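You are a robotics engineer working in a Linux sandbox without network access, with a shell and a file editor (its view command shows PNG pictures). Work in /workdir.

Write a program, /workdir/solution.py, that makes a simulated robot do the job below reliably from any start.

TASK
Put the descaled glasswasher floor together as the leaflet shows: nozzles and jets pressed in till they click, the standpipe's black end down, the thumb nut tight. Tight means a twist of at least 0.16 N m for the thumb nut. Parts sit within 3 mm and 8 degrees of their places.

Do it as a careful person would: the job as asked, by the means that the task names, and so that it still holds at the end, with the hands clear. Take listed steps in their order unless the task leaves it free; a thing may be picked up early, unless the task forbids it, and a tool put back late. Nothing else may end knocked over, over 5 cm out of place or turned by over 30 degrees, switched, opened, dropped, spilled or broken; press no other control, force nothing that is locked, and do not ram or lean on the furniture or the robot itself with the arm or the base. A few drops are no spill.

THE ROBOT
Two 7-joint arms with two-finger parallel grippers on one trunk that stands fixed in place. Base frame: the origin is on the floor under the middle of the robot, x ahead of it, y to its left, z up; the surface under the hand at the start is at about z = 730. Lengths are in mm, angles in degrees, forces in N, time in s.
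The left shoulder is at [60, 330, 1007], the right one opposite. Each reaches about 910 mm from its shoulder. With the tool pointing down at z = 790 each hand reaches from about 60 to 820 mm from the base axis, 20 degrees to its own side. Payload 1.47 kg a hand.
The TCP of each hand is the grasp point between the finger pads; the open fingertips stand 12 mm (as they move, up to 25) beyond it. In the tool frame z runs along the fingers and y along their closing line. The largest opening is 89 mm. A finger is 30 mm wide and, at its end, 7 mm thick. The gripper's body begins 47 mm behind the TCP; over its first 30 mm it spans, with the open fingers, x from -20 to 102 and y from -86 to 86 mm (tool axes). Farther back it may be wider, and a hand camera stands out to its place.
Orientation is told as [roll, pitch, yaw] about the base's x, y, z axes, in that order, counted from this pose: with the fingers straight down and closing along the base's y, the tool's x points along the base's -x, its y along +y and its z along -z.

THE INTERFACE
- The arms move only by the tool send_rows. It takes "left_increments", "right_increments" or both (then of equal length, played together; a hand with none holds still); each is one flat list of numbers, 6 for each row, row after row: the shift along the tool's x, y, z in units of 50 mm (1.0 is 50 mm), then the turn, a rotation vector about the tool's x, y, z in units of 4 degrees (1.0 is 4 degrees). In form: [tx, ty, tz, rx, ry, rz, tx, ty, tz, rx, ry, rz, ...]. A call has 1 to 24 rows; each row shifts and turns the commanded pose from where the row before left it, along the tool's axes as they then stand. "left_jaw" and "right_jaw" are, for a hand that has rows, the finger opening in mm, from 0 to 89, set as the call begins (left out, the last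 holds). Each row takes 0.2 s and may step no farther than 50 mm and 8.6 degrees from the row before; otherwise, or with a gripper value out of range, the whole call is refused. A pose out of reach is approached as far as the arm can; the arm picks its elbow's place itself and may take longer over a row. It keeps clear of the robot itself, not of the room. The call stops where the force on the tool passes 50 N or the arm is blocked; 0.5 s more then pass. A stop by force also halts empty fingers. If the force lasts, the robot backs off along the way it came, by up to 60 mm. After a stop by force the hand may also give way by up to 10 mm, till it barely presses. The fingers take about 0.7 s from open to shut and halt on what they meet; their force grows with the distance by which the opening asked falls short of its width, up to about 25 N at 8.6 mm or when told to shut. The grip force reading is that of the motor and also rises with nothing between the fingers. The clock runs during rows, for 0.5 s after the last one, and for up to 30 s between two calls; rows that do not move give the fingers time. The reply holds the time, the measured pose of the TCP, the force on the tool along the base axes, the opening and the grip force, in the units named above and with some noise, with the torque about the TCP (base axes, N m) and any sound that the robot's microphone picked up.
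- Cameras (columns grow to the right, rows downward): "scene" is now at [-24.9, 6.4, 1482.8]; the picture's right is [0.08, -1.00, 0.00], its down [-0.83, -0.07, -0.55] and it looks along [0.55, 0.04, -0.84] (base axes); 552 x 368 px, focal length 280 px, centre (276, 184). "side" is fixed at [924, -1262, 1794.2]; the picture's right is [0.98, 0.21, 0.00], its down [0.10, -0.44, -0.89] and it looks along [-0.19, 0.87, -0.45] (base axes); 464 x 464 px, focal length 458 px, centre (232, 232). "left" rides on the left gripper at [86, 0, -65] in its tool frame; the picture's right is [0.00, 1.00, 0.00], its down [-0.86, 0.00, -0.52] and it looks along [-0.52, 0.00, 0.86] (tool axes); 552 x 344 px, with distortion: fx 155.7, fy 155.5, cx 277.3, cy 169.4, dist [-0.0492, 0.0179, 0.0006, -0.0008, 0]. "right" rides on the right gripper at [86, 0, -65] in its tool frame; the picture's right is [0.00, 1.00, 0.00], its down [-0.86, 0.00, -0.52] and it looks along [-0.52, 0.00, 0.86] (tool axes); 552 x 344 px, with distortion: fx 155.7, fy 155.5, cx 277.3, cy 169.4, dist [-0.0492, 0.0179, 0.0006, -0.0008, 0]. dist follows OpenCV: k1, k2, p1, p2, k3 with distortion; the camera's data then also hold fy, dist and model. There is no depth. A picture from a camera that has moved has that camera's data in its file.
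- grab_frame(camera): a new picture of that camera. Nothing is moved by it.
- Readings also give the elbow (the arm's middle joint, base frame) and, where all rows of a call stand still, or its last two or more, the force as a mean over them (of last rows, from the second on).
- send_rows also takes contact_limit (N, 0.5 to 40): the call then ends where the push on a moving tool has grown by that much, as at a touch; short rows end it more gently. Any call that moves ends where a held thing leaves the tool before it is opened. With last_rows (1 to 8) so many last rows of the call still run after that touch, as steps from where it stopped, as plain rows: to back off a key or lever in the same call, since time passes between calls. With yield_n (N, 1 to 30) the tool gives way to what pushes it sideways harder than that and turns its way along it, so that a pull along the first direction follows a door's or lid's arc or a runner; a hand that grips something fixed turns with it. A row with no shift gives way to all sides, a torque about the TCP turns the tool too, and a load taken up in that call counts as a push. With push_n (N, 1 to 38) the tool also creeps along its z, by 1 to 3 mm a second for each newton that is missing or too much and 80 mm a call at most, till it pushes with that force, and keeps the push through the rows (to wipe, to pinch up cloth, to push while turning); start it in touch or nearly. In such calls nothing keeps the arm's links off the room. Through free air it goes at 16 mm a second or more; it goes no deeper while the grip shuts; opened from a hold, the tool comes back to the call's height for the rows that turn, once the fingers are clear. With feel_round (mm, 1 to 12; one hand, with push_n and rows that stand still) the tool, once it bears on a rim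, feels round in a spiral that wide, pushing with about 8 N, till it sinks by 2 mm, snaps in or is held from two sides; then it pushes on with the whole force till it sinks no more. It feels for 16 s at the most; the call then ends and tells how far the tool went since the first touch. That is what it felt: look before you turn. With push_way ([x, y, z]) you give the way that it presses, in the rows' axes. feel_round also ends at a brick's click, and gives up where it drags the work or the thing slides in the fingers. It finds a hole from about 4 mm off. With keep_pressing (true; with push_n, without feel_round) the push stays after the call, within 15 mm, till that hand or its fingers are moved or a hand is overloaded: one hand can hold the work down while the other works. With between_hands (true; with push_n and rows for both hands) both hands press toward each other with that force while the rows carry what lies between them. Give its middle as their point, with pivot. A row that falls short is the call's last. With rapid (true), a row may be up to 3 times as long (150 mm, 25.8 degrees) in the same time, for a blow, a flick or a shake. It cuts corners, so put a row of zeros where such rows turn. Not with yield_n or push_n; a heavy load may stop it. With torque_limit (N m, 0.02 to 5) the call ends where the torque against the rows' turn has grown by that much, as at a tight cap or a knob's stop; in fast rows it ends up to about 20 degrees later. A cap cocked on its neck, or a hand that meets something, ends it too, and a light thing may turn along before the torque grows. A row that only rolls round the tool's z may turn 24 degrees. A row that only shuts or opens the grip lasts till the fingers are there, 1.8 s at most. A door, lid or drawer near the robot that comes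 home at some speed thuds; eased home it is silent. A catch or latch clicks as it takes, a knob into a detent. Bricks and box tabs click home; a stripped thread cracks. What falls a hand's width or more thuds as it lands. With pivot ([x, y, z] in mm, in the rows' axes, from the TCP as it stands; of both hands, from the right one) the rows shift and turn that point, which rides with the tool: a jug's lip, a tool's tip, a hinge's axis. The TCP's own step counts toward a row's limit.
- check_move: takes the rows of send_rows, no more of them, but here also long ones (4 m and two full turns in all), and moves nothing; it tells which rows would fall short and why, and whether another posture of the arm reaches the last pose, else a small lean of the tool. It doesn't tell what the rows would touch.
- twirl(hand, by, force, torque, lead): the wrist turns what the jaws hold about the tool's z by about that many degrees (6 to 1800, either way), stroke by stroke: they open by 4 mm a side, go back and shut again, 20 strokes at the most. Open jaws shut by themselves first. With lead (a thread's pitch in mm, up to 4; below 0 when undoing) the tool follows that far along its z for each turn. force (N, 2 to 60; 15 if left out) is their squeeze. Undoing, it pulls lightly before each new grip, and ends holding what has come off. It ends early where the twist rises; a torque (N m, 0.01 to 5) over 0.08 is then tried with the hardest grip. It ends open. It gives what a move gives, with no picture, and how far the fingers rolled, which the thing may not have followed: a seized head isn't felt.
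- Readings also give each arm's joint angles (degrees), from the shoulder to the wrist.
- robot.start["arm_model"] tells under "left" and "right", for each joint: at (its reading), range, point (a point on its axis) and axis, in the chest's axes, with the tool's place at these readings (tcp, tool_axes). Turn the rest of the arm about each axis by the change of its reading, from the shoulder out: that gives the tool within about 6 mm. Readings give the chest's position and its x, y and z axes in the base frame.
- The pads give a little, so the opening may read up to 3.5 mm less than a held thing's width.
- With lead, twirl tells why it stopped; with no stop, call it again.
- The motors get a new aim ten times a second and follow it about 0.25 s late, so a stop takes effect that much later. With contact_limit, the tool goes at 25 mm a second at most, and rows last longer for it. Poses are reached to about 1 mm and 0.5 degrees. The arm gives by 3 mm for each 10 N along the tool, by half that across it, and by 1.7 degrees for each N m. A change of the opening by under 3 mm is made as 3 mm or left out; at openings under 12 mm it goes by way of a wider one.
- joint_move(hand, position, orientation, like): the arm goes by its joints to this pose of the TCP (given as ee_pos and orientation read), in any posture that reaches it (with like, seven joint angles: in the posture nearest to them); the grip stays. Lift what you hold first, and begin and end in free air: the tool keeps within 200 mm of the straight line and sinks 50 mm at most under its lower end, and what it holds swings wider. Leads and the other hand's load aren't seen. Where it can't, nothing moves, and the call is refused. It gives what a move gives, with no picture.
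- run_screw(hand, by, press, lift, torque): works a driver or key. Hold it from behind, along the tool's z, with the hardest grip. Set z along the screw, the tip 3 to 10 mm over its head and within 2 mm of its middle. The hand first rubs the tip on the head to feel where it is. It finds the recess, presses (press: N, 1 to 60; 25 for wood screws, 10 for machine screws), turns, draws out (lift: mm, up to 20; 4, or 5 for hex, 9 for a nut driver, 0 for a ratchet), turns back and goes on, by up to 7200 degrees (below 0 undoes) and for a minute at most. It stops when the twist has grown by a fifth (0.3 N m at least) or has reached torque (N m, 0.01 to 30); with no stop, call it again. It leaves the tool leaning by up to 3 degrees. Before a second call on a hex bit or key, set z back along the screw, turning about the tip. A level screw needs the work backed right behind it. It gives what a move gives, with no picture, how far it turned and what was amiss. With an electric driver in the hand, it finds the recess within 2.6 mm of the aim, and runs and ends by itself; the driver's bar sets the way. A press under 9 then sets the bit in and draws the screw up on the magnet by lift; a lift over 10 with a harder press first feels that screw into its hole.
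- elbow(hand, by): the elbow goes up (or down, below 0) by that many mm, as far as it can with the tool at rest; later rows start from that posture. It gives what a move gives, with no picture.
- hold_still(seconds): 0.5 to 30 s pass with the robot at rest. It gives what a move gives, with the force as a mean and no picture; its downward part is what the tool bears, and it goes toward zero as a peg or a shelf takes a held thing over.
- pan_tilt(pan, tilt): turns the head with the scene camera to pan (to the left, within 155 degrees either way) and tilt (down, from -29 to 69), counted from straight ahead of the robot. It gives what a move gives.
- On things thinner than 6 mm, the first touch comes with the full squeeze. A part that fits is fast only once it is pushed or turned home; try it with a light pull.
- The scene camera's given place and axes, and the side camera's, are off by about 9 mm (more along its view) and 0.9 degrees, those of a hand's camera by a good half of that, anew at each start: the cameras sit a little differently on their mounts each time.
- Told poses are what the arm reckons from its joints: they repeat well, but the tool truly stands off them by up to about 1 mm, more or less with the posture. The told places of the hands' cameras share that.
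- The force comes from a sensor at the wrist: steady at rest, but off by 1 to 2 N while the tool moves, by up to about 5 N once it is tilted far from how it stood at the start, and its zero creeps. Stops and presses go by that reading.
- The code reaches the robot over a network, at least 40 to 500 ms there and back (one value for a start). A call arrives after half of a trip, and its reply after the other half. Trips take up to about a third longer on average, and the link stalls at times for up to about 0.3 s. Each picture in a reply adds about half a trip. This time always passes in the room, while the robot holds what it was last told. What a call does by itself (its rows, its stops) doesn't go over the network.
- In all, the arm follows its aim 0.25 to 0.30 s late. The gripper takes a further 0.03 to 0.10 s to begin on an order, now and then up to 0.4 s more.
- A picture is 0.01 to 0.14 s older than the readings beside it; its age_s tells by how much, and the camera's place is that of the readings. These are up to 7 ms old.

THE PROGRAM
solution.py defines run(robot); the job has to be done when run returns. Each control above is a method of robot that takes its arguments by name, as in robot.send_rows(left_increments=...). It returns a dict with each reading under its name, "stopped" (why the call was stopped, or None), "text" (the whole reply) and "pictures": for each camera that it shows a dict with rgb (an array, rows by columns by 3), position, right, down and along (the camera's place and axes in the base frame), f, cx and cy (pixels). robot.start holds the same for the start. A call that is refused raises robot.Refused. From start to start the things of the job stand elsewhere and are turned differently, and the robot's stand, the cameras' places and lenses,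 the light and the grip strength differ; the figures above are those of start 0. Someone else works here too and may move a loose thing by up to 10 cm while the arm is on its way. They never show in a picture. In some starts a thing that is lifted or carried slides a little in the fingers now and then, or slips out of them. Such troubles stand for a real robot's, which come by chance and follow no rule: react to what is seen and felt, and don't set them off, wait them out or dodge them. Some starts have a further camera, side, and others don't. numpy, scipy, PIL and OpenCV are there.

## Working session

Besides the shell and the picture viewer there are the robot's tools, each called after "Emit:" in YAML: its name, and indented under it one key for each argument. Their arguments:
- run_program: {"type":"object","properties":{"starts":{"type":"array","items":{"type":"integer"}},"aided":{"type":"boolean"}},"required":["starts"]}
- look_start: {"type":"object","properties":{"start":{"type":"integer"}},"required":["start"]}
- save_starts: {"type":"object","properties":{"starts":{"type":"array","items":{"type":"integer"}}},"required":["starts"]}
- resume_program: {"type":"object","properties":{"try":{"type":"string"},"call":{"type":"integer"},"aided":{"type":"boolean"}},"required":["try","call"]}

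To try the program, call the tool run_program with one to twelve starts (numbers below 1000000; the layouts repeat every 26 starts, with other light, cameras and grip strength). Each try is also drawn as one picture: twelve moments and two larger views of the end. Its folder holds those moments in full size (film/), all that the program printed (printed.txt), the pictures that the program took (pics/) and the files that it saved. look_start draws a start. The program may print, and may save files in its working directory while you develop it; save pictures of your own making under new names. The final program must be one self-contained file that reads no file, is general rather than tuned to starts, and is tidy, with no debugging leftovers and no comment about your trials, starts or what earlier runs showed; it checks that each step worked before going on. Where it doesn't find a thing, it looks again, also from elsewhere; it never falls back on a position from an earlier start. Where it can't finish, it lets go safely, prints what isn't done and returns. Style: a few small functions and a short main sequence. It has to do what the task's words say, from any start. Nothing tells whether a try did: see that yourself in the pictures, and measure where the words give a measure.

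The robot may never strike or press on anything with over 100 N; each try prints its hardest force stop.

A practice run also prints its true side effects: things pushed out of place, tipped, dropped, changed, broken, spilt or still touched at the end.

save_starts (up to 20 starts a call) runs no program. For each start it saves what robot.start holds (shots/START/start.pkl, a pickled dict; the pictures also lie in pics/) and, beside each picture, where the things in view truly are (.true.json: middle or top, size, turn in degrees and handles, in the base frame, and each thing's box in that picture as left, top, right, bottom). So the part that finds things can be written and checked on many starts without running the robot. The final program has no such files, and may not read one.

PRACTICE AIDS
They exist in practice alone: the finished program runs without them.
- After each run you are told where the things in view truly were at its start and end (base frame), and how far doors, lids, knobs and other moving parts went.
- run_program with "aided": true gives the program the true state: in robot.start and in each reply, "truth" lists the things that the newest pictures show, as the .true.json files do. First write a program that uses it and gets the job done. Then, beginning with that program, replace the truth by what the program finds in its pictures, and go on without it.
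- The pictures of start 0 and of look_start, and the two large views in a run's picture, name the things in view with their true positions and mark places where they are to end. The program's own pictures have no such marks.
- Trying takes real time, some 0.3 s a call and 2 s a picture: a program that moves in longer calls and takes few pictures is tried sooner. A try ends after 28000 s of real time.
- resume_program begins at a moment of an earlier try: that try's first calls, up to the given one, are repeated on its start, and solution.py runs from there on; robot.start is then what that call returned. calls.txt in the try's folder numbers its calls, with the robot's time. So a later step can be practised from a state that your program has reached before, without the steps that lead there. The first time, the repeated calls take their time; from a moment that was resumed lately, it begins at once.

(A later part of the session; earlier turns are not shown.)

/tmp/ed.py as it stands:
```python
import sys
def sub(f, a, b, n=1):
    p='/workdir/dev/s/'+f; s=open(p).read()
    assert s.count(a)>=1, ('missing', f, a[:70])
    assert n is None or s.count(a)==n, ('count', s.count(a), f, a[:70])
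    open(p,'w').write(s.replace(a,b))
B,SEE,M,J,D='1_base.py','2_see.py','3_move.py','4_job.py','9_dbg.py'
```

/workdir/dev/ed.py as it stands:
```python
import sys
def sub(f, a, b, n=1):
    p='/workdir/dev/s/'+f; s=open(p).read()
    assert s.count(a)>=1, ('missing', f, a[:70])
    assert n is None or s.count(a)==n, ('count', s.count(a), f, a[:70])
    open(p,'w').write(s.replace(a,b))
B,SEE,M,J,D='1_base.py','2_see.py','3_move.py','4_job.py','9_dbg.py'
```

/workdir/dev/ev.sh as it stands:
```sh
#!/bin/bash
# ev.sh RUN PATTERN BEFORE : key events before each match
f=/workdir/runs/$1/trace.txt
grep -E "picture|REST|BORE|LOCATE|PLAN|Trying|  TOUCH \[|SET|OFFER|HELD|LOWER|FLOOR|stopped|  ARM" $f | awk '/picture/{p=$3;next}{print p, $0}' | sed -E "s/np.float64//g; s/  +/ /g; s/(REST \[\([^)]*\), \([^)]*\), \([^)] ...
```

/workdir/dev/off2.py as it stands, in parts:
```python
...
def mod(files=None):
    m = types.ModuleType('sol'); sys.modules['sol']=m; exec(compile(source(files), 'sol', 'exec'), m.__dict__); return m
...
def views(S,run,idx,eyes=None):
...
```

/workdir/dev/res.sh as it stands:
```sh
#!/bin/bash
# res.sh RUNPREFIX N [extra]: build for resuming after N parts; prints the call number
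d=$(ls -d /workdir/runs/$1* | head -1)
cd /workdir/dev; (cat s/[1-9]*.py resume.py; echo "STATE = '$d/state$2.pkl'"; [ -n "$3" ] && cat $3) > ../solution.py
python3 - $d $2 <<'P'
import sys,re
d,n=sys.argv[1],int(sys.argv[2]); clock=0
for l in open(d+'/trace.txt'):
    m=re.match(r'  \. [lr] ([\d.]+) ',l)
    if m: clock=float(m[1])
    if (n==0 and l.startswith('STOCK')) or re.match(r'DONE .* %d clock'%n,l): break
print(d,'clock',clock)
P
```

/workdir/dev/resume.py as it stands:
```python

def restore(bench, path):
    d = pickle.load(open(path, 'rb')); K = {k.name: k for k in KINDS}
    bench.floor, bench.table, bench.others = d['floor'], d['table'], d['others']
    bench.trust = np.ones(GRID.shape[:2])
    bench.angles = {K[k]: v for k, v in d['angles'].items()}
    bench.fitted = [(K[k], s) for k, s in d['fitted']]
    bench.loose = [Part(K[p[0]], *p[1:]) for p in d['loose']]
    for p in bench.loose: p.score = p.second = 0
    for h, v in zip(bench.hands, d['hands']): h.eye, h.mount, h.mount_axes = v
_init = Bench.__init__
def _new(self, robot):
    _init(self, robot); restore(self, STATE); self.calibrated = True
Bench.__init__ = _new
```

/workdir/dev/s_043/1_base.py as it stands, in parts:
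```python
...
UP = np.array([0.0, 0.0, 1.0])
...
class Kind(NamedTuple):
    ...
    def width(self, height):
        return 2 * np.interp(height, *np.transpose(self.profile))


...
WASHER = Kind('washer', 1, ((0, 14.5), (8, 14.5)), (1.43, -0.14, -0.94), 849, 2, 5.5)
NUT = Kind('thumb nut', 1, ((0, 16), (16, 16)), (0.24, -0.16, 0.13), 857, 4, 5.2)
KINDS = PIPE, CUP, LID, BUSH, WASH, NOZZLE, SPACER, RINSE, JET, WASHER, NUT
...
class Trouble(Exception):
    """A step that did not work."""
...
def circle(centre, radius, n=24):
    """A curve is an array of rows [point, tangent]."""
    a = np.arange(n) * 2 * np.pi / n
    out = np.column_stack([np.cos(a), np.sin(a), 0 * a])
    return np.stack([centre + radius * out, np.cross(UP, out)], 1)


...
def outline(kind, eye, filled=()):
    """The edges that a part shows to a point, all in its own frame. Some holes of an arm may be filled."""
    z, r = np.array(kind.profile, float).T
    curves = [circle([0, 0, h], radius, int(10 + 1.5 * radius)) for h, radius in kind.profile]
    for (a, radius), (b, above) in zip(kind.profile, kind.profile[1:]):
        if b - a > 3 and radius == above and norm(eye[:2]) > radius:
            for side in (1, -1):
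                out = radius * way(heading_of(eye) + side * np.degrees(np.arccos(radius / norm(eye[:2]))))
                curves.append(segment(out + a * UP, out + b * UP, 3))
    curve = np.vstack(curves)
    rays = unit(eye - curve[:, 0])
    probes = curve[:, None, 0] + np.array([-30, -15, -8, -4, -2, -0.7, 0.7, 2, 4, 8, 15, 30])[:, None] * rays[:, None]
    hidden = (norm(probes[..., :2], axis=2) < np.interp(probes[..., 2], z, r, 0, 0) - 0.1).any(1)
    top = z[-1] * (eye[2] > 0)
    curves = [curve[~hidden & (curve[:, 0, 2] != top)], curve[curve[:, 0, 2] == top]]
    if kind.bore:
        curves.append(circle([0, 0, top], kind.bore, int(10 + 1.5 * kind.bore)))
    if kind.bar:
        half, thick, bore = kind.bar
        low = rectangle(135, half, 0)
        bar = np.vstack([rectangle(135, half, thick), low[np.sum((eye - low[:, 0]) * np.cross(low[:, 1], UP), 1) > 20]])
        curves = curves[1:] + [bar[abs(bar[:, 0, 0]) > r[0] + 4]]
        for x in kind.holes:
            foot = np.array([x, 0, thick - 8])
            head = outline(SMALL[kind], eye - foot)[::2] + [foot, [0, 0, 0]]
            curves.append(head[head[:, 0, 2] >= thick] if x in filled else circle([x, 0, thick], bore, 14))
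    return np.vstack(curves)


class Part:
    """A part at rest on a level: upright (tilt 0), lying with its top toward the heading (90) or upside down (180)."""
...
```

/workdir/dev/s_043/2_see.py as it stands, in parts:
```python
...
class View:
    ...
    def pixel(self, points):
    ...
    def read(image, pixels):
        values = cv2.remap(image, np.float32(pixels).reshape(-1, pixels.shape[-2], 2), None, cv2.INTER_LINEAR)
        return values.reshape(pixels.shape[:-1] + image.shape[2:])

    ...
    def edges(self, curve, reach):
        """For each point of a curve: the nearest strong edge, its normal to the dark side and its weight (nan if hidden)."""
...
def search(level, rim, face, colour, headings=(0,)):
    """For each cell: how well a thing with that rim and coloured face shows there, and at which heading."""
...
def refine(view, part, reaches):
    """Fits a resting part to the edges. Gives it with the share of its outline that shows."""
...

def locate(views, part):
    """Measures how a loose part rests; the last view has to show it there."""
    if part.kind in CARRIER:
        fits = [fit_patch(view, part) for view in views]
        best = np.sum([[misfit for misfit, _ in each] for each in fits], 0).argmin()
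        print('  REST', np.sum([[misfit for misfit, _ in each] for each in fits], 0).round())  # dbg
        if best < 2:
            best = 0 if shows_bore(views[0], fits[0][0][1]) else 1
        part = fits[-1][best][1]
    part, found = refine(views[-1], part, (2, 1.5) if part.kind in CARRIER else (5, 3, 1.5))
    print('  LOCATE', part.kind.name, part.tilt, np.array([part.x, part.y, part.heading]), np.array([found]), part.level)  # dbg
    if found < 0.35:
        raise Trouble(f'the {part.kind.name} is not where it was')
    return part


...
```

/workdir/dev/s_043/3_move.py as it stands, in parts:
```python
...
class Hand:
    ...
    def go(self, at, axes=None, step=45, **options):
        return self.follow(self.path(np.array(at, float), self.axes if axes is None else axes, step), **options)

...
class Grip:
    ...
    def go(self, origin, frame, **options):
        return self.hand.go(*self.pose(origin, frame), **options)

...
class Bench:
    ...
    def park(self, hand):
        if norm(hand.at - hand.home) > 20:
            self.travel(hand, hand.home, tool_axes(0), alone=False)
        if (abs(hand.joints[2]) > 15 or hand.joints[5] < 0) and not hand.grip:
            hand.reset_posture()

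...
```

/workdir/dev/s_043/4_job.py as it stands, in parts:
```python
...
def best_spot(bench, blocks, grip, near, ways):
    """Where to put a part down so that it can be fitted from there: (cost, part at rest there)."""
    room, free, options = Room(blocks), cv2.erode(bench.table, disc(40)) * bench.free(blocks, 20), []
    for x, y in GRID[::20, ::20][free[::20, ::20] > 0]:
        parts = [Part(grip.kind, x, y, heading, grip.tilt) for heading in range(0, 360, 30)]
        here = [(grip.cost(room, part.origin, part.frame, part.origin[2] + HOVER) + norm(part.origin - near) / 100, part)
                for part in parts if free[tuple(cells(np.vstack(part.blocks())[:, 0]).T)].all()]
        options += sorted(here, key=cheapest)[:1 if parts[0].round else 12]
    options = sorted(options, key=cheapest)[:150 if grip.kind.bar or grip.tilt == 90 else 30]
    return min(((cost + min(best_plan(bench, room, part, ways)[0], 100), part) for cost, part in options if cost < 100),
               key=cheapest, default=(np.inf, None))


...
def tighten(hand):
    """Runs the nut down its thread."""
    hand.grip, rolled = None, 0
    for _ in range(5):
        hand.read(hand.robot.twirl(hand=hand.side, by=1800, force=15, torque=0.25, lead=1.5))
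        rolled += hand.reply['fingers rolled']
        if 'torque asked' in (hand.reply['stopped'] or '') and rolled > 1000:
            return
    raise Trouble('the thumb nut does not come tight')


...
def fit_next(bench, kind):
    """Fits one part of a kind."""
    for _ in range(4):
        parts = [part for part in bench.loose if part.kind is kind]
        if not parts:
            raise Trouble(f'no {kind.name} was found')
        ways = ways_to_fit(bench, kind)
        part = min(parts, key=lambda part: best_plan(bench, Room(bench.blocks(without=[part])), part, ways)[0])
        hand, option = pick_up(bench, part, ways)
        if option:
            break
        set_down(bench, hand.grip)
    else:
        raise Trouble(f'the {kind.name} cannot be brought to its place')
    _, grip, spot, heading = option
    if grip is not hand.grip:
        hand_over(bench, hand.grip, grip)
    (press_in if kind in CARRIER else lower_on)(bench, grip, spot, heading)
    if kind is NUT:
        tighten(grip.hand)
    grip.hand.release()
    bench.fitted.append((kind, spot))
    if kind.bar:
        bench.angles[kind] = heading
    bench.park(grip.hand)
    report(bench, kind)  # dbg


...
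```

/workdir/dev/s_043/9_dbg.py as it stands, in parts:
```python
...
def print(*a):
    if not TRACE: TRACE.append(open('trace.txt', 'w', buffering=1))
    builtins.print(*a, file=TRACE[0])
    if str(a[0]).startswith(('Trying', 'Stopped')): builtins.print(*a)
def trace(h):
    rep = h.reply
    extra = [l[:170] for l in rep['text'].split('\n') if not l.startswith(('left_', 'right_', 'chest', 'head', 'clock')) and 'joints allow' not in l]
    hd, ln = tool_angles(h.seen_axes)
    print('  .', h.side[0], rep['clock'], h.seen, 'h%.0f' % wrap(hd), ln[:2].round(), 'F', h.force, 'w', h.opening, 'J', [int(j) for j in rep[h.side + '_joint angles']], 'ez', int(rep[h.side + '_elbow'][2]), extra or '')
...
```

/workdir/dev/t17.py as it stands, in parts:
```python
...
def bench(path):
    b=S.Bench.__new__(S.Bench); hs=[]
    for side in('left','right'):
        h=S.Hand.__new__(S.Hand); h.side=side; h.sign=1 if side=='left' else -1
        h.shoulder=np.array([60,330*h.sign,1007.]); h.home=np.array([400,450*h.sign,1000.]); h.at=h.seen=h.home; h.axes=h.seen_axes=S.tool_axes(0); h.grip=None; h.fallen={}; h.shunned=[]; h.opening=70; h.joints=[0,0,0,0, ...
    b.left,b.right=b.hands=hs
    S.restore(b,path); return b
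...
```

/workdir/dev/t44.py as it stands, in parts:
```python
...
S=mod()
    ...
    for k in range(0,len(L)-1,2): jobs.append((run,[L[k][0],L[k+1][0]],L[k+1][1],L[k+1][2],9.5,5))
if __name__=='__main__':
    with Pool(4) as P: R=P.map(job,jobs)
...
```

View /tmp/a.png

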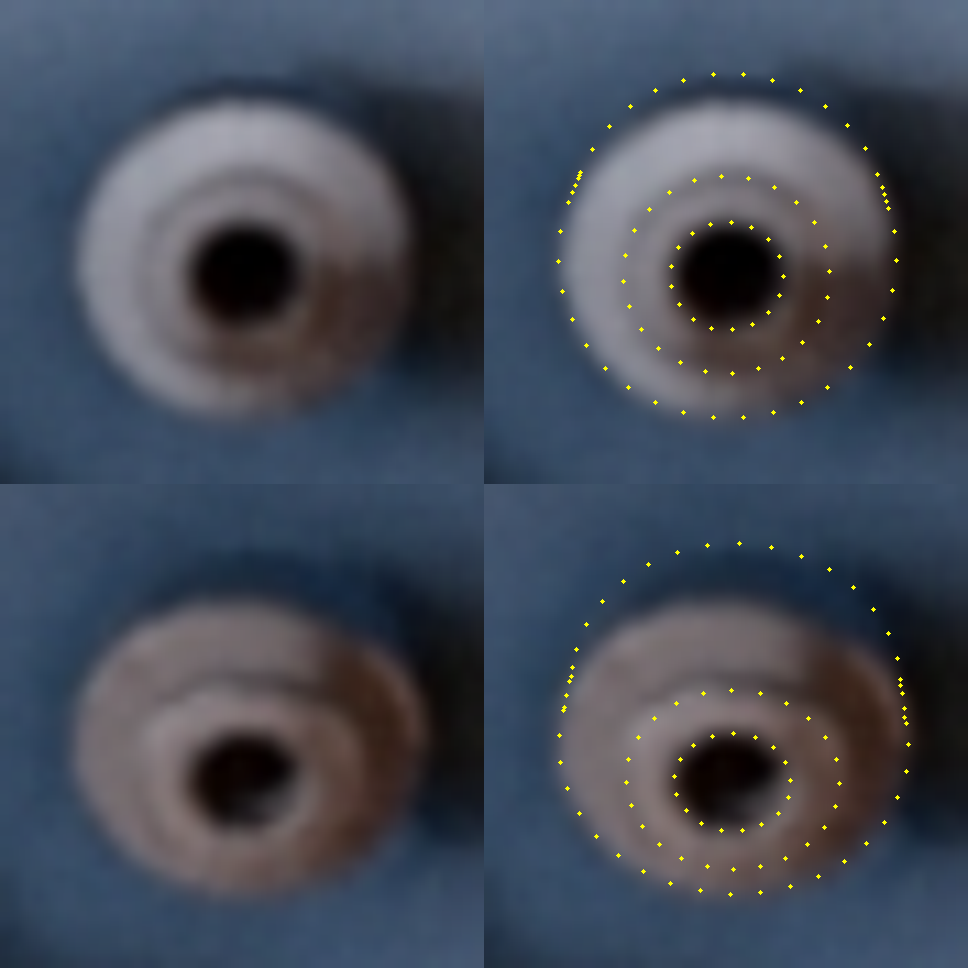

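```bash
cd /workdir/dev; cat > t46.py <<'E'
from t44 import *
def ridge(v,p,d=1.5):
    radii=np.arange(7.5,13.1,0.5)
    b=np.log(v.read(v.rgb.mean(2),v.pixel(np.array([S.circle(p.origin+16*S.UP,r,32)[:,0] for r in radii])))+8)
    k=int(d*2); dip=((b[:-2*k]+b[2*k:])/2-b[k:-k]).max(0)
    return dip
def job2(a):
    run,idx,x,y,r,h=a
    H,V,st=views(S,run,idx); out=[]
    for v in V:
        p,f=S.refine(v,S.Part(S.NUT,x,y,0,0),(5,3,1.5))
        d=ridge(v,p)
        out+=[d.mean(),np.percentile(d,75),np.median(d),np.nanmean(v.edges(S.circle(p.origin+16*S.UP,10,32),1)[2]),f]
    return run,out
if __name__=='__main__':
    with Pool(2) as P: R=[r for r in P.map(job2,jobs) if r[1][4]>0.3]
    A=np.array([o for _,o in R]); A[:,[0,1,2,5,6,7]]*=100
    for i in np.argsort(-(A[:,0]+A[:,5]))[:6]: print(R[i][0],A[i])
    N=np.array([a for a,(r,_) in zip(A,R)]); N=np.delete(N,np.argmax(A[:,0]+A[:,5]),0)
    print(np.percentile(N,[0,50,95,100],axis=0))
E
time python3 t46.py; grep -h -A3 "LOWER" /dev/null; python3 - <<'E'
import glob,re,numpy as np
for d in sorted(glob.glob('/workdir/runs/0[34][379]_start*/trace.txt')):
    L=open(d).read().split('\n')
    for i,l in enumerate(L):
        if 'fingers rolled' in l:
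            z=re.search(r'\[\s*[-\d.]+\s+[-\d.]+\s+([\d.]+)',L[i-1])
            print(d.split('/')[3][-2:],z[1] if z and 'LOWER' not in L[i-1] else L[i-1][8:30], end=' | '); break
E
```

```text
043_start98 [5.23 7.44 5.31 0.72 0.8  4.69 6.61 3.79 0.55 0.59]
033_start58 [1.26 1.74 1.19 0.05 0.82 3.67 3.52 1.28 0.03 0.79]
043_start91 [0.38 0.68 0.37 0.07 0.86 3.28 4.07 1.38 0.01 0.7 ]
037_start65 [0.88 1.5  0.72 0.09 0.82 2.72 2.8  1.12 0.02 0.71]
037_start72 [0.53 0.93 0.42 0.14 0.9  3.04 2.85 1.2  0.03 0.73]
043_start98 [0.31 0.65 0.4  0.03 0.84 3.15 3.   1.   0.   0.73]
[[-0.05  0.16 -0.04  0.01  0.58  0.1   0.33  0.12  0.    0.63]
 [ 0.65  0.93  0.56  0.05  0.84  0.91  1.12  0.7   0.02  0.73]
 [ 1.61  2.27  1.15  0.14  1.    2.95  2.86  1.36  0.07  0.84]
 [ 2.31  3.64  1.41  0.19  1.    3.67  4.07  1.55  0.09  1.  ]]
52 [ 0.06 -0.16  1.6 ] [3 | 53 895.4 | 54 894.8 | 55 [-0.41 -0.69  1.6 ] [- | 56 895.3 | 57 896.4 | 58 [-0.69 -0.29 -5.  ] [  | 60 897. | 61 [ 0.01 -0.01  0.8 ] [6 | 76 895.1 | 85 896.6 | 62 895.3 | 63 894.5 | 64 [-0.68 -0.24 -2.4 ] [1 | 65 893. | 66 895.6 | 67 [-0.33 -0.29  0.4 ] [1 | 69 895.2 | 70 894.5 | 71 894.9 | 72 [-0.12 -0.    1.5 ] [5 | 73 896.4 | 00 895.6 | 75 [-0.21 -0.22  1.2 ] [- | 77 895.5 | 78 895.1 | 79 896.4 | 80 894.6 | 81 [-0.09  0.06  0.7 ] [- | 82 894.8 | 83 896. | 84 [-0.69 -0.45  0.69] [5 | 86 896.8 | 87 895.5 | 88 894.9 | 89 895.3 | 90 895.6 | 91 [0.27 0.01 1.8 ] [-1.5 | 92 895. | 93 896. | 94 895.2 | 95 [ 0.03 -0.04  1.5 ] [4 | 96 895. | 97 895.5 | 98 884.8 | 99 896.9 | /workdir/dev/t46.py:13: RuntimeWarning: Mean of empty slice
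  out+=[d.mean(),np.percentile(d,75),np.median(d),np.nanmean(v.edges(S.circle(p.origin+16*S.UP,10,32),1)[2]),f]

real	0m2.948s
user	0m5.225s
sys	0m0.318s
```

```bash
cd /workdir/dev; python3 - <<'E'
import glob,re,numpy as np
for d in sorted(glob.glob('/workdir/runs/0[34][379]_start*/trace.txt')):
    L=open(d).read().split('\n')
    I=[i for i,l in enumerate(L) if 'fingers rolled' in l]
    if not I: continue
    pre=[l for l in L[:I[0]] if l.startswith('  . ') and ' h' in l][-1]
    f=lambda l:(l[4],re.search(r' h(-?\d+)',l)[1],re.search(r'J \[(.*?)\]',l)[1].split(', ')[-1])
    print(d.split('/')[3][-2:],*f(pre),'>',*f(L[I[-1]])[1:], end=' | ')
E
```

```text
52 r 45 10 > 93 -42 | 53 r 29 15 > 30 8 | 54 r 30 8 > 20 11 | 55 r 45 15 > -67 108 | 56 r 29 17 > 19 16 | 57 r 30 9 > 33 3 | 58 r 27 18 > 79 -35 | 60 r 46 -3 > -70 98 | 61 r 15 10 > 16 6 | 76 r 29 13 > 22 15 | 85 r 30 9 > 28 2 | 62 r 30 4 > -78 101 | 63 r 31 7 > -78 98 | 64 r 44 6 > 36 6 | 65 r 11 14 > 10 9 | 66 l -29 4 > -142 -102 | 67 r 30 6 > 31 -4 | 69 r 30 19 > 31 8 | 70 r 28 2 > 27 2 | 71 r 30 3 > 29 -1 | 72 r 15 16 > 20 4 | 73 r 16 11 > 23 -1 | 00 r 30 5 > 42 -6 | 75 r 29 6 > 28 1 | 77 r 30 11 > 34 -4 | 78 r 46 10 > 51 -2 | 79 r 30 11 > 34 4 | 80 r 30 12 > -78 103 | 81 r 45 10 > -63 104 | 82 r 30 15 > 41 -5 | 83 r 30 8 > 32 4 | 84 r 29 20 > 86 -41 | 86 r 28 17 > 30 5 | 87 r 14 15 > 15 8 | 88 r 31 8 > -80 102 | 89 r 31 8 > -82 101 | 90 r 45 6 > 36 6 | 91 r 13 13 > 11 7 | 92 l -29 4 > -141 -101 | 93 r 27 6 > -86 105 | 94 r 30 6 > 45 -16 | 95 r 30 19 > 30 8 | 96 r 29 1 > 26 3 | 97 r 15 9 > 18 5 | 98 r 15 13 > -147 161 | 99 r 15 12 > 20 0 | 
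```

```bash
cd /workdir/dev; python3 - <<'E'
from ed import *
sub(B,"NUT = Kind('thumb nut', 1, ((0, 16), (16, 16)), (0.24, -0.16, 0.13), 857, 4, 5.2)","NUT = Kind('thumb nut', 1, ((0, 10), (5, 10), (5, 16), (16, 16)), (0.24, -0.16, 0.13), 857, 5, 5.2)")
sub(SEE,'''def locate(views, part):''','''def shows_collar(view, nut):
    """The thumb nut's top is flat; its underside has a collar."""
    nut, _ = refine(view, Part(NUT, nut.x, nut.y, level=nut.level), (5, 3, 1.5))
    _, _, weights = view.edges(circle(nut.origin + nut.length * UP, NUT.width(1) / 2), 1)
    print('  COLLAR', np.nan_to_num(weights).mean().round(2))  # dbg
    return np.nan_to_num(weights).mean() > 0.3


def locate(views, part):''')
sub(SEE,'''        part = fits[-1][best][1]
''','''        part = fits[-1][best][1]
    elif part.kind is NUT:
        part = Part(NUT, part.x, part.y, tilt=180 if shows_collar(views[0], part) else 0, level=part.level)
''')
sub(J,'''    hand.grip, rolled = None, 0
''','''    hand.grip, axes, rolled = None, hand.axes, 0
''')
sub(J,'''    raise Trouble('the thumb nut does not come tight')''','''    hand.go(hand.at + 30 * UP, axes)
    raise Trouble('the thumb nut does not come tight')''')
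sub(J,'''    bench.park(grip.hand)
    report''','''    with suppress(Trouble):     # the part is in; a hand that is stuck will show in the next step
        bench.park(grip.hand)
    report''')
E
cat > t47.py <<'E'
from t44 import *
S.print=lambda *a:None
def job2(a):
    run,idx,x,y,r,h=a
    H,V,st=views(S,run,idx); out=[]
    for v in V:
        p,f=S.refine(v,S.Part(S.NUT,x+2,y-2,0,0),(5,3,1.5))
        q,g=S.refine(v,S.Part(S.NUT,x+2,y-2,0,180),(5,3,1.5))
        out+=[np.nan_to_num(v.edges(S.circle(p.origin+16*S.UP,10),1)[2]).mean(),f,p.x-x,p.y-y,g,q.x-x,q.y-y]
    return run,out
if __name__=='__main__':
    with Pool(2) as P: R=[r for r in P.map(job2,jobs) if r[1][1]>0.3]
    A=np.array([o for _,o in R])
    for i in np.argsort(-(A[:,0]+A[:,7]))[:3]: print(R[i][0],A[i])
    N=np.delete(A,np.argmax(A[:,0]+A[:,7]),0)
    print(np.percentile(N,[0,50,95,100],axis=0))
E
python3 t47.py; grep -n -E "^ *[0-9]+.* (1303|1300|1298|1306)\.[0-9]" /workdir/runs/043_start98/calls.txt | head; head -5 /workdir/runs/043_start98/calls.txt
```

```text
043_start98 [ 0.72  0.8  -1.7   1.14  0.26  2.09 -2.69  0.57  0.67  0.11 -0.24  0.37 -0.58 -0.97]
043_start97 [ 0.17  0.81 -0.4   0.22  0.58 -0.87  0.89  0.06  0.8  -0.02 -0.06  0.35 -0.11  0.06]
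031_start46 [ 0.16  0.75 -0.65 -0.04  0.53 -1.24  0.7   0.04  0.71 -0.01 -0.05  0.29  5.62 -2.51]
[[ 0.    0.68 -1.01 -0.54  0.2  -2.31 -4.65  0.    0.63 -0.09 -0.33  0.17 -2.36 -4.97]
 [ 0.06  0.83 -0.41  0.3   0.49 -0.83  0.94  0.02  0.79 -0.   -0.01  0.25  4.28 -2.11]
 [ 0.14  1.    0.2   0.79  0.68  3.61  2.04  0.07  0.84  0.04  0.04  0.55  5.79  0.22]
 [ 0.17  1.    0.44  1.08  0.7   6.11  2.3   0.08  1.    0.1   0.19  0.73  6.18  0.45]]
827:827 1298.2 s send_rows
828:828 1300.5 s send_rows
829:829 1303.6 s send_rows
830:830 1306.9 s send_rows
1 3.2 s joint_move
2 4.5 s hold_still
3 4.6 s grab_frame
4 7.9 s joint_move
5 9.1 s hold_still
```

```bash
cd /workdir/dev; python3 - <<'E'
from ed import *
sub(B,'''    if kind.bar:
        half, thick, bore = kind.bar
''','''    if kind is NUT and not top:
        curves.append(circle([0, 0, z[1]], r[-1]))
    if kind.bar:
        half, thick, bore = kind.bar
''')
E
cat > t48.py <<'E'
from off2 import *
S=mod()
H,V,st=views(S,'043_start98',[116,117])
for v in V:
    for dx,dy in ((0,0),(3,0),(-3,0),(0,3),(0,-3),(3,-3),(-4,4)):
        q,g=S.refine(v,S.Part(S.NUT,638.5+dx,-308.5+dy,0,180),(5,3,1.5)); print('%.1f %.1f %.2f'%(q.x,q.y,g),end=' | ')
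    print()
E
python3 t48.py
```

```text
637.2 -307.3 0.66 | 637.2 -307.3 0.65 | 637.2 -307.3 0.66 | 637.2 -307.3 0.66 | 637.2 -307.3 0.66 | 642.6 -312.8 0.25 | 637.1 -307.2 0.66 | 
637.0 -307.7 0.74 | 637.0 -307.7 0.74 | 637.0 -307.7 0.74 | 636.9 -307.7 0.74 | 636.9 -307.7 0.74 | 641.4 -310.7 0.24 | 637.0 -307.7 0.74 | 
```

```bash
cd /workdir/dev; python3 - <<'E'
from ed import *
sub(SEE,'''def shows_collar(view, nut):
    """The thumb nut's top is flat; its underside has a collar."""
    nut, _ = refine(view, Part(NUT, nut.x, nut.y, level=nut.level), (5, 3, 1.5))
    _, _, weights = view.edges(circle(nut.origin + nut.length * UP, NUT.width(1) / 2), 1)
    print('  COLLAR', np.nan_to_num(weights).mean().round(2))  # dbg
    return np.nan_to_num(weights).mean() > 0.3
''','''def nut_at_rest(view, nut):
    """The thumb nut's top is flat; upside down it shows its collar."""
    nut, _ = refine(view, Part(NUT, nut.x, nut.y, level=nut.level), (5, 3, 1.5))
    _, _, collar = view.edges(circle(nut.origin + nut.length * UP, NUT.width(1) / 2), 1)
    print('  COLLAR', np.nan_to_num(collar).mean().round(2))  # dbg
    return Part(NUT, nut.x, nut.y, tilt=180 if np.nan_to_num(collar).mean() > 0.3 else 0, level=nut.level)
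''')
sub(SEE,'''        part = Part(NUT, part.x, part.y, tilt=180 if shows_collar(views[0], part) else 0, level=part.level)
''','''        part = nut_at_rest(views[0], part)
''')
E
./res.sh 043_start98 18
```

```text
/workdir/runs/043_start98 clock 1281.2
```

Emit:
resume_program:
  try: "043_start98"
  call: 829

```text
start 98: the program ran to its end; ended at 1870 s after 219 calls; force stops 0; side effects: none; picture: runs/044_start98/film.png
truly, at the start (base frame, mm): glasswasher floor middle [630.0, -101.0, 799.0], turned -89.0 degrees; filter cup middle [394.0, -191.0, 750.0], turned 48.0 degrees; strainer lid middle [414.0, -315.0, 741.0], turned -39.0 degrees; filter cup middle [590.0, -466.0, 750.0], turned -177.0 degrees; strainer lid middle [474.0, -521.0, 741.0], turned 16.0 degrees; standpipe middle [404.0, -433.0, 759.0], turned -162.0 degrees; bearing bush middle [494.0, -348.0, 737.0], turned 15.0 degrees; wash arm middle [563.0, 100.0, 739.0], turned -1.0 degrees; spacer middle [745.0, -305.0, 737.0], turned -121.0 degrees; rinse arm middle [715.0, 167.0, 738.0], turned 177.0 degrees; thrust washer middle [643.0, -606.0, 734.0], turned 69.0 degrees; wash nozzle middle [402.0, 246.0, 740.0], turned -3.0 degrees; wash nozzle middle [489.0, 187.0, 740.0], turned 118.0 degrees; rinse jet middle [402.0, -47.0, 737.0], turned 87.0 degrees; rinse jet middle [522.0, 381.0, 737.0], turned -133.0 degrees; rinse jet middle [410.0, 396.0, 737.0], turned -178.0 degrees
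truly, at the end (base frame, mm): glasswasher floor middle [630.0, -101.0, 799.0], turned -89.0 degrees; filter cup middle [543.0, -2.0, 757.0], turned 47.0 degrees; strainer lid middle [542.0, -2.0, 781.0], turned -9.0 degrees; filter cup middle [547.0, -202.0, 757.0], turned -148.0 degrees; strainer lid middle [547.0, -202.0, 781.0], turned 60.0 degrees; standpipe middle [717.0, -190.0, 766.0], turned -139.0 degrees; bearing bush middle [629.0, -100.0, 792.0], turned 31.0 degrees; wash arm middle [629.0, -101.0, 809.0], turned 90.0 degrees; spacer middle [629.0, -100.0, 825.0], turned -45.0 degrees; rinse arm middle [630.0, -100.0, 840.0], turned 179.0 degrees; thrust washer middle [630.0, -100.0, 853.0], turned 119.0 degrees; rinse jet middle [518.0, -99.0, 847.0], turned -173.0 degrees; thumb nut middle [630.0, -101.0, 866.0], turned 129.0 degrees; nozzle holder middle [560.0, 285.0, 737.0], turned -90.0 degrees; player front shell middle [425.0, 696.0, 737.0], turned 0.0 degrees
Trying again: the fingers met something at the thumb nut
Trying again: the fingers met something at the thumb nut
Trying again: the fingers met something at the thumb nut
```

```bash
cd /workdir/dev; grep -v -E "WAY|picture" /workdir/runs/044_start98/trace.txt | grep -E -B2 -A1 "^[A-Z]|^  [A-Z]" | grep -v '^--' | sed -E 's/np.float64//g; s/ J \[[^]]*\] ez [0-9]+//; s/; the commanded pose.*//; s/the force on the tool changed by as much as was asked/TOUCH/' | grep -E "^[A-Z]|^  [A-Z]|stopped|rolled| w [123][0-9]\." | cut -c1-190 | head -90
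```

```text
  ARM [ 629.23 -100.39   90.02    0.01] [0.56] [(0.0, 0.56), (0.1, 0.56), (0.1, 0.56)]
ALIGN wash arm 1.1
  ARM [ 629.77 -101.42  360.12   -0.1 ] [0.69] [(-0.1, 0.69), (-0.1, 0.68), (-0.1, 0.69)]
ALIGN rinse arm 1.0
  COLLAR 0.86
  LOCATE thumb nut 180 [ 637.17 -307.44   -0.  ] [0.72] 730.0
PLANS [(inf), (85.7), (111.4)]
PLAN thumb nut 180 left lean 45 h 315 gap 10 70.5 None
  COLLAR 0.85
  LOCATE thumb nut 180 [ 637.46 -307.72    0.  ] [0.83] 730.0
  . l 1341.1 [ 631.15 -305.14  780.7 ] h-45 [-31. -32.] F [ 0.8 -5.2 -0.1] w 41.9 ["stopped in row 5 (left hand): TOUCH
Trying again: the fingers met something at the thumb nut
  . l 1342.6 [ 623.45 -302.74  788.6 ] h-45 [-32. -32.] F [ 1.1 -1.4 -0.5] w 41.9 ["stopped in row 3 (left hand): TOUCH
REFLOOR [-0.58  0.35 -0.05] [0.   0.   0.57 0.   0.76 0.71]
LEAF [ 796. -192.   -1.] 0.38
RACK [560. 284.   0.] 0.59
STOCK 1 of 1 nut(636,-308) 0.40/0.21
  COLLAR 0.85
  LOCATE thumb nut 180 [ 637.28 -307.17   -0.  ] [0.79] 730.0
PLANS [(inf), (87.4), (111.4)]
PLAN thumb nut 180 left lean 45 h 330 gap 10 72.2 None
  COLLAR 0.84
  LOCATE thumb nut 180 [ 637.23 -307.93   -0.  ] [0.83] 730.0
  . l 1407.4 [ 633.15 -304.54  782.  ] h-30 [-22. -39.] F [ 1.5 -1.5  1.1] w 41.5 ["stopped in row 5 (left hand): TOUCH
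Trying again: the fingers met something at the thumb nut
REFLOOR [-0.3   0.54  0.  ] [0.   0.   0.61 0.   0.67 0.72]
LEAF [ 798. -188.   -1.] 0.36
RACK [560. 286.   0.] 0.62
STOCK 1 of 1 nut(636,-308) 0.32/0.16
  COLLAR 0.61
  LOCATE thumb nut 180 [ 637.1  -307.22   -0.  ] [0.72] 730.0
PLANS [(inf), (98.1), (111.4)]
PLAN thumb nut 180 left lean 45 h 315 gap 10 82.9 None
  COLLAR 0.61
  LOCATE thumb nut 180 [ 637.41 -308.     -0.  ] [0.76] 730.0
  . l 1489.6 [ 635.35 -301.54  780.7 ] h-45 [-31. -32.] F [ 1.7 -1.6  1. ] w 41.5 ["stopped in row 5 (left hand): TOUCH
Trying again: the fingers met something at the thumb nut
  . l 1491.4 [ 622.55 -295.44  795.  ] h-45 [-32. -32.] F [ 2.  -1.3 -0.4] w 41.5 ["stopped in row 4 (left hand): TOUCH
REFLOOR [-0.3   0.44 -0.02] [0.   0.   0.71 0.   0.59 0.75]
LEAF [ 792.  -188.     0.5] 0.39
RACK [560. 286.   0.] 0.63
STOCK 1 of 1 nut(636,-308) 0.24/0.12
  COLLAR 0.73
  LOCATE thumb nut 180 [ 637.11 -307.61   -0.  ] [0.75] 730.0
PLANS [(inf), (99.4), (111.4)]
PLAN thumb nut 180 left lean 45 h 330 gap 10 84.2 None
  COLLAR 0.72
  LOCATE thumb nut 180 [ 637.27 -308.     -0.  ] [0.82] 730.0
  . l 1587.8 [ 629.75 -305.44  762.  ] h-30 [-22. -39.] F [ 0.6 -2.9  2.9] w 31.9 
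SET DOWN 440.0 -150.0 0
  . l 1591.7 [ 630.35 -304.74  833.7 ] h-30 [-22. -39.] F [ 1.1 -0.5 -0.5] w 31.9 
  COLLAR 0.95
  LOCATE thumb nut 180 [ 438.94 -151.19    0.  ] [0.72] 730.0
PLANS [(0.6)]
PLAN thumb nut 180 left lean 0 h 345 gap 16 0.6 ((0.0), 0, (0, 0), 15)
  . l 1615.5 [ 438.45 -151.44  822.9 ] h-15 [0. 0.] F [ 0.8  0.2 -0.3] w 36.0 
  . l 1616.6 [ 439.85 -151.34  823.1 ] h-15 [ 0. -0.] F [ 0.9  0.  -0.3] w 36.0 
  COLLAR 0.95
  LOCATE thumb nut 180 [ 439.2  -150.34   -0.  ] [0.73] 730.0
  . l 1617.8 [ 440.25 -150.84  798.7 ] h-15 [-0.  0.] F [1.3 0.  0.6] w 36.0 
  . l 1628.2 [469.45 -37.64 917.5 ] h-90 [-90.  -0.] F [ 1.4 -0.9 -0.9] w 18.3 
  . l 1629.0 [470.05 -37.64 890.7 ] h-90 [-90.  -0.] F [ 1.3 -1.  -0.9] w 18.3 
HAND OVER [470.34 -59.94 889.98]
  . r 1636.6 [470.56 -98.52 889.4 ] h0 [90. -0.] F [-0.6 -0.4 -0.3] w 0.0 ["stopped in row 13 (right hand): TOUCH
  . l 1636.6 [470.25 -37.14 890.8 ] h-90 [-90.  -0.] F [ 1.4 -0.2 -1. ] w 18.3 ["stopped in row 13 (right hand): TOUCH
  FELT -2.230153585081176 [0.16 0.5  0.1 ]
  OFFERED [-0.02 -0.6 ] [0.58]
  . r 1659.0 [629.56 -99.42 912.3 ] h15 [0. 0.] F [-0.4  0.1 -0.9] w 31.6 
  . r 1660.1 [629.46 -99.42 912.6 ] h15 [0. 0.] F [-0.4  0.  -0.9] w 31.6 
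  HELD thumb nut [1.24 0.38] [0.72]
  FLOOR [ 0.22  0.14 -0.06] [0.65]
  . r 1661.4 [ 628.16 -100.22  900.4 ] h15 [0. 0.] F [-0.1  0.  -0.7] w 31.6 
  . r 1662.7 [ 628.56 -100.42  897.3 ] h15 [ 0. -0.] F [ 0.  -0.1 -0.2] w 31.6 ["stopped in row 2 (right hand): TOUCH
  LOWER [ 0.27 -0.12  2.8 ] [ 0.  -0.1 -0.2]
  . r 1667.5 [ 628.36 -100.52  897.3 ] h16 [ 0. -0.] F [0.2 0.6 0.8] w 31.6 ['the right tool went since the first touch: [-0.1, -0.1, 0.0]', 'stopped in row 2 (right hand): it sank and bears
DONE thumb nut 19 clock 1654.3 1833.6
  ARM [ 629.92 -100.39   75.17    0.33] [0.54] [(0.3, 0.53), (0.3, 0.54), (0.4, 0.54)]
ALIGN wash arm 15.9
  ARM [ 629.18 -100.51   90.17   -0.06] [0.55] [(-0.1, 0.55), (-0.1, 0.54), (0.0, 0.54)]
ALIGN wash arm 0.9
  ARM [ 629.87 -100.47  359.22   -0.06] [0.63] [(-0.1, 0.63), (-0.1, 0.63), (4.1, 0.57)]
ALIGN rinse arm 1.9
  ARM [ 629.41 -100.41   90.24    0.08] [0.54] [(0.1, 0.54), (-0.0, 0.53), (0.1, 0.54)]
ALIGN wash arm 0.9
  ARM [ 629.91 -100.29  359.26   -0.06] [0.63] [(-0.1, 0.63), (-0.1, 0.63), (-0.1, 0.63)]
ALIGN rinse arm 1.8
```

```bash
cd /workdir/dev; python3 - <<'E'
from ed import *
sub(J,"[:150 if grip.kind.bar or grip.tilt == 90 else 30]","[:150 if grip.kind.bar or grip.tilt else 30]")
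sub(B,"((0, 10), (5, 10), (5, 16), (16, 16))","((0, 9.5), (5, 9.5), (5, 16), (16, 16))")
sub(SEE,"circle(nut.origin + nut.length * UP, NUT.width(1) / 2), 1)","circle(nut.origin + nut.length * UP, 10), 1)")
E
./res.sh 043_start98 18; ./ev.sh 043_start88 "Trying" 7; for s in 91 92 98; do echo == $s; ./ev.sh 043_start$s "missed" 5; done; grep -B1 "Trying again: the fingers missed" /workdir/runs/043_start*/trace.txt | grep ' w ' | cut -c15-120
```

```text
/workdir/runs/043_start98 clock 1281.2
25 FLOOR [-0.04 -0.27 -0.06] [0.81]
25 LOWER [ 0.16 -0.01 -0.1 ] [0.5 0.1 0. ]
26 LOCATE strainer lid 0 [ 487.58 -494.69 -0. ] [0.57] 730.0
26 PLANS [(0.9)]
26 PLAN strainer lid 0 right lean 0 h 345 gap 16 0.0 ((0.9), 0, (-100, -85), 30)
27 LOCATE strainer lid 0 [ 488.86 -495.79 -0. ] [0.72] 730.0
27 . r 299.6 [ 530.74 -208.05 838.5 ] h9 [-0. -0.] F [ 0.3 0.3 -0.6] w 0.0 ['stopped in row 7 (right hand): the held thing left the tool
27 Trying again: the strainer lid slipped out of the fingers
--
45 LOCATE nozzle 0 [499.32 460.95 -10.26] [0.85] 730.0
45 PLANS [(1.9)]
45 PLAN nozzle 0 left lean 10 h 45 gap 16 0.2 ((1.8), 10, (-115, 0), 360)
46 REST [ 4. 8. 30. 23. 24. 43. 28. 21. 24. 46.]
46 BORE 0.48
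46 LOCATE nozzle 0 [499.14 460.41 4.59] [0.81] 730.0
46 . l 506.2 [571.41 239.35 847. ] h25 [ 4. -8.] F [ 0. 0.7 -0.2] w 0.0 ['stopped in row 6 (left hand): the held thing left the tool
46 Trying again: the nozzle slipped out of the fingers
--
67 BORE 1.08
67 LOCATE nozzle 180 [565.74 261.17 -5.46] [0.56] 730.0
67 PLANS [(54.1), (20.5), (22.4)]
67 PLAN nozzle 180 left lean 40 h 90 gap 16 6.3 None
68 REST [19. 21. 35. 52. 26. 25. 58. 34. 35. 35.]
68 BORE 1.09
68 LOCATE nozzle 180 [566.35 261.26 1.82] [0.68] 730.0
68 Trying again: the fingers missed the nozzle
--
77 BORE 1.06
77 LOCATE nozzle 180 [567.29 258.97 0.14] [0.51] 730.0
77 PLANS [(36.2), (16.9), (19.5)]
77 PLAN nozzle 180 left lean 0 h 270 gap 16 3.6 None
78 REST [35. 27. 42. 40. 51. 38. 45. 46. 37. 59.]
78 BORE 1.05
78 LOCATE nozzle 180 [567.04 259.98 -17.3 ] [0.52] 730.0
78 Trying again: the fingers missed the nozzle
--
89 BORE 1.07
89 LOCATE nozzle 180 [568.17 258.9 9.51] [0.52] 730.0
89 PLANS [(36.2), (17.3), (19.5)]
89 PLAN nozzle 180 left lean 15 h 90 gap 16 3.8 None
90 REST [34. 36. 55. 48. 48. 40. 62. 57. 47. 64.]
90 BORE 1.07
90 LOCATE nozzle 180 [568.93 257.9 6.69] [0.55] 730.0
90 Trying again: the fingers missed the nozzle
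== 91
22 LOWER [-0.18 -0.28 -0.2 ] [-0.5 0. 0.8]
23 LOCATE strainer lid 0 [ 505.69 -496.07 0. ] [0.62] 730.0
23 PLANS [(0.9)]
23 PLAN strainer lid 0 right lean 0 h 345 gap 16 0.0 ((0.9), 0, (-100, -85), 30)
24 LOCATE strainer lid 0 [ 506.09 -497.36 0. ] [0.75] 730.0
24 Trying again: the fingers missed the strainer lid
== 92
58 ARM [556.91 57.63 350.09 0.63] [0.72
59 LOCATE spacer 0 [ 703.11 -329.86 -0. ] [0.66] 730.0
59 PLANS [(3.2)]
59 PLAN spacer 0 right lean 10 h 0 gap 16 0.0 ((3.2), 10, (0, 0), 45)
60 LOCATE spacer 0 [ 703.68 -329.87 0. ] [0.78] 730.0
60 Trying again: the fingers missed the spacer
== 98
66 LOCATE jet 90 [715.25 328.86 270.55] [0.86] 730.0
66 PLANS [(2.5)]
66 PLAN jet 90 left lean 0 h 271 gap 16 1.3 ((1.2), 10, (112, 0), (400.200943472756))
67 REST [33. 36. 95. 42. 42. 43. 98. 8. 9. 9.]
67 LOCATE jet 90 [715.6 327.73 270.54] [0.88] 730.0
67 Trying again: the fingers missed the jet
043_start88/trace.txt-  . l 806.0 [566.41 255.35 760.2 ] h90 [40.  0.] F [ 0.8 -0.5 -0.8] w 28.8 J [9, 39,
043_start88/trace.txt-  . l 897.2 [566.91 268.75 756.4 ] h-90 [0. 0.] F [ 0.1  0.3 -0.1] w 29.2 J [-31, 34
043_start88/trace.txt-  . l 998.3 [568.91 261.15 759.4 ] h90 [15.  0.] F [ 0.1  0.1 -0.4] w 29.5 J [1, 29,
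043_start91/trace.txt-  . r 256.3 [ 505.94 -497.58  767.2 ] h-15 [0. 0.] F [-0.3 -0.2  0.5] w 24.1 J [-35,
043_start92/trace.txt-  . r 787.2 [ 702.3  -329.41  759.9 ] h0 [  0. -10.] F [-0.3 -0.1  0.4] w 36.1 J [-1
043_start98/trace.txt-  . l 814.3 [715.85 345.46 756.4 ] h90 [0. 0.] F [ 0.8 -0.6 -0.7] w 23.6 J [-9, 51, 
```

Emit:
resume_program:
  try: "043_start98"
  call: 829

```text
start 98: the program ran to its end; ended at 1614 s after 80 calls; force stops 0; side effects: none; picture: runs/045_start98/film.png
truly, at the start (base frame, mm): glasswasher floor middle [630.0, -101.0, 799.0], turned -89.0 degrees; filter cup middle [394.0, -191.0, 750.0], turned 48.0 degrees; strainer lid middle [414.0, -315.0, 741.0], turned -39.0 degrees; filter cup middle [590.0, -466.0, 750.0], turned -177.0 degrees; strainer lid middle [474.0, -521.0, 741.0], turned 16.0 degrees; standpipe middle [404.0, -433.0, 759.0], turned -162.0 degrees; bearing bush middle [494.0, -348.0, 737.0], turned 15.0 degrees; wash arm middle [563.0, 100.0, 739.0], turned -1.0 degrees; spacer middle [745.0, -305.0, 737.0], turned -121.0 degrees; rinse arm middle [715.0, 167.0, 738.0], turned 177.0 degrees; thrust washer middle [643.0, -606.0, 734.0], turned 69.0 degrees; wash nozzle middle [402.0, 246.0, 740.0], turned -3.0 degrees; wash nozzle middle [489.0, 187.0, 740.0], turned 118.0 degrees; rinse jet middle [402.0, -47.0, 737.0], turned 87.0 degrees; rinse jet middle [522.0, 381.0, 737.0], turned -133.0 degrees; rinse jet middle [410.0, 396.0, 737.0], turned -178.0 degrees
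truly, at the end (base frame, mm): glasswasher floor middle [629.0, -101.0, 799.0], turned -89.0 degrees; filter cup middle [542.0, -2.0, 757.0], turned 47.0 degrees; strainer lid middle [541.0, -2.0, 781.0], turned -9.0 degrees; filter cup middle [546.0, -202.0, 757.0], turned -148.0 degrees; strainer lid middle [546.0, -202.0, 781.0], turned 60.0 degrees; standpipe middle [716.0, -190.0, 766.0], turned -139.0 degrees; wash arm middle [629.0, -101.0, 809.0], turned 90.0 degrees; rinse arm middle [629.0, -101.0, 840.0], turned -180.0 degrees; rinse jet middle [517.0, -102.0, 847.0], turned -172.0 degrees; thumb nut middle [629.0, -101.0, 866.0], turned -162.0 degrees; nozzle holder middle [560.0, 285.0, 737.0], turned -90.0 degrees; player front shell middle [425.0, 696.0, 737.0], turned 0.0 degrees
```

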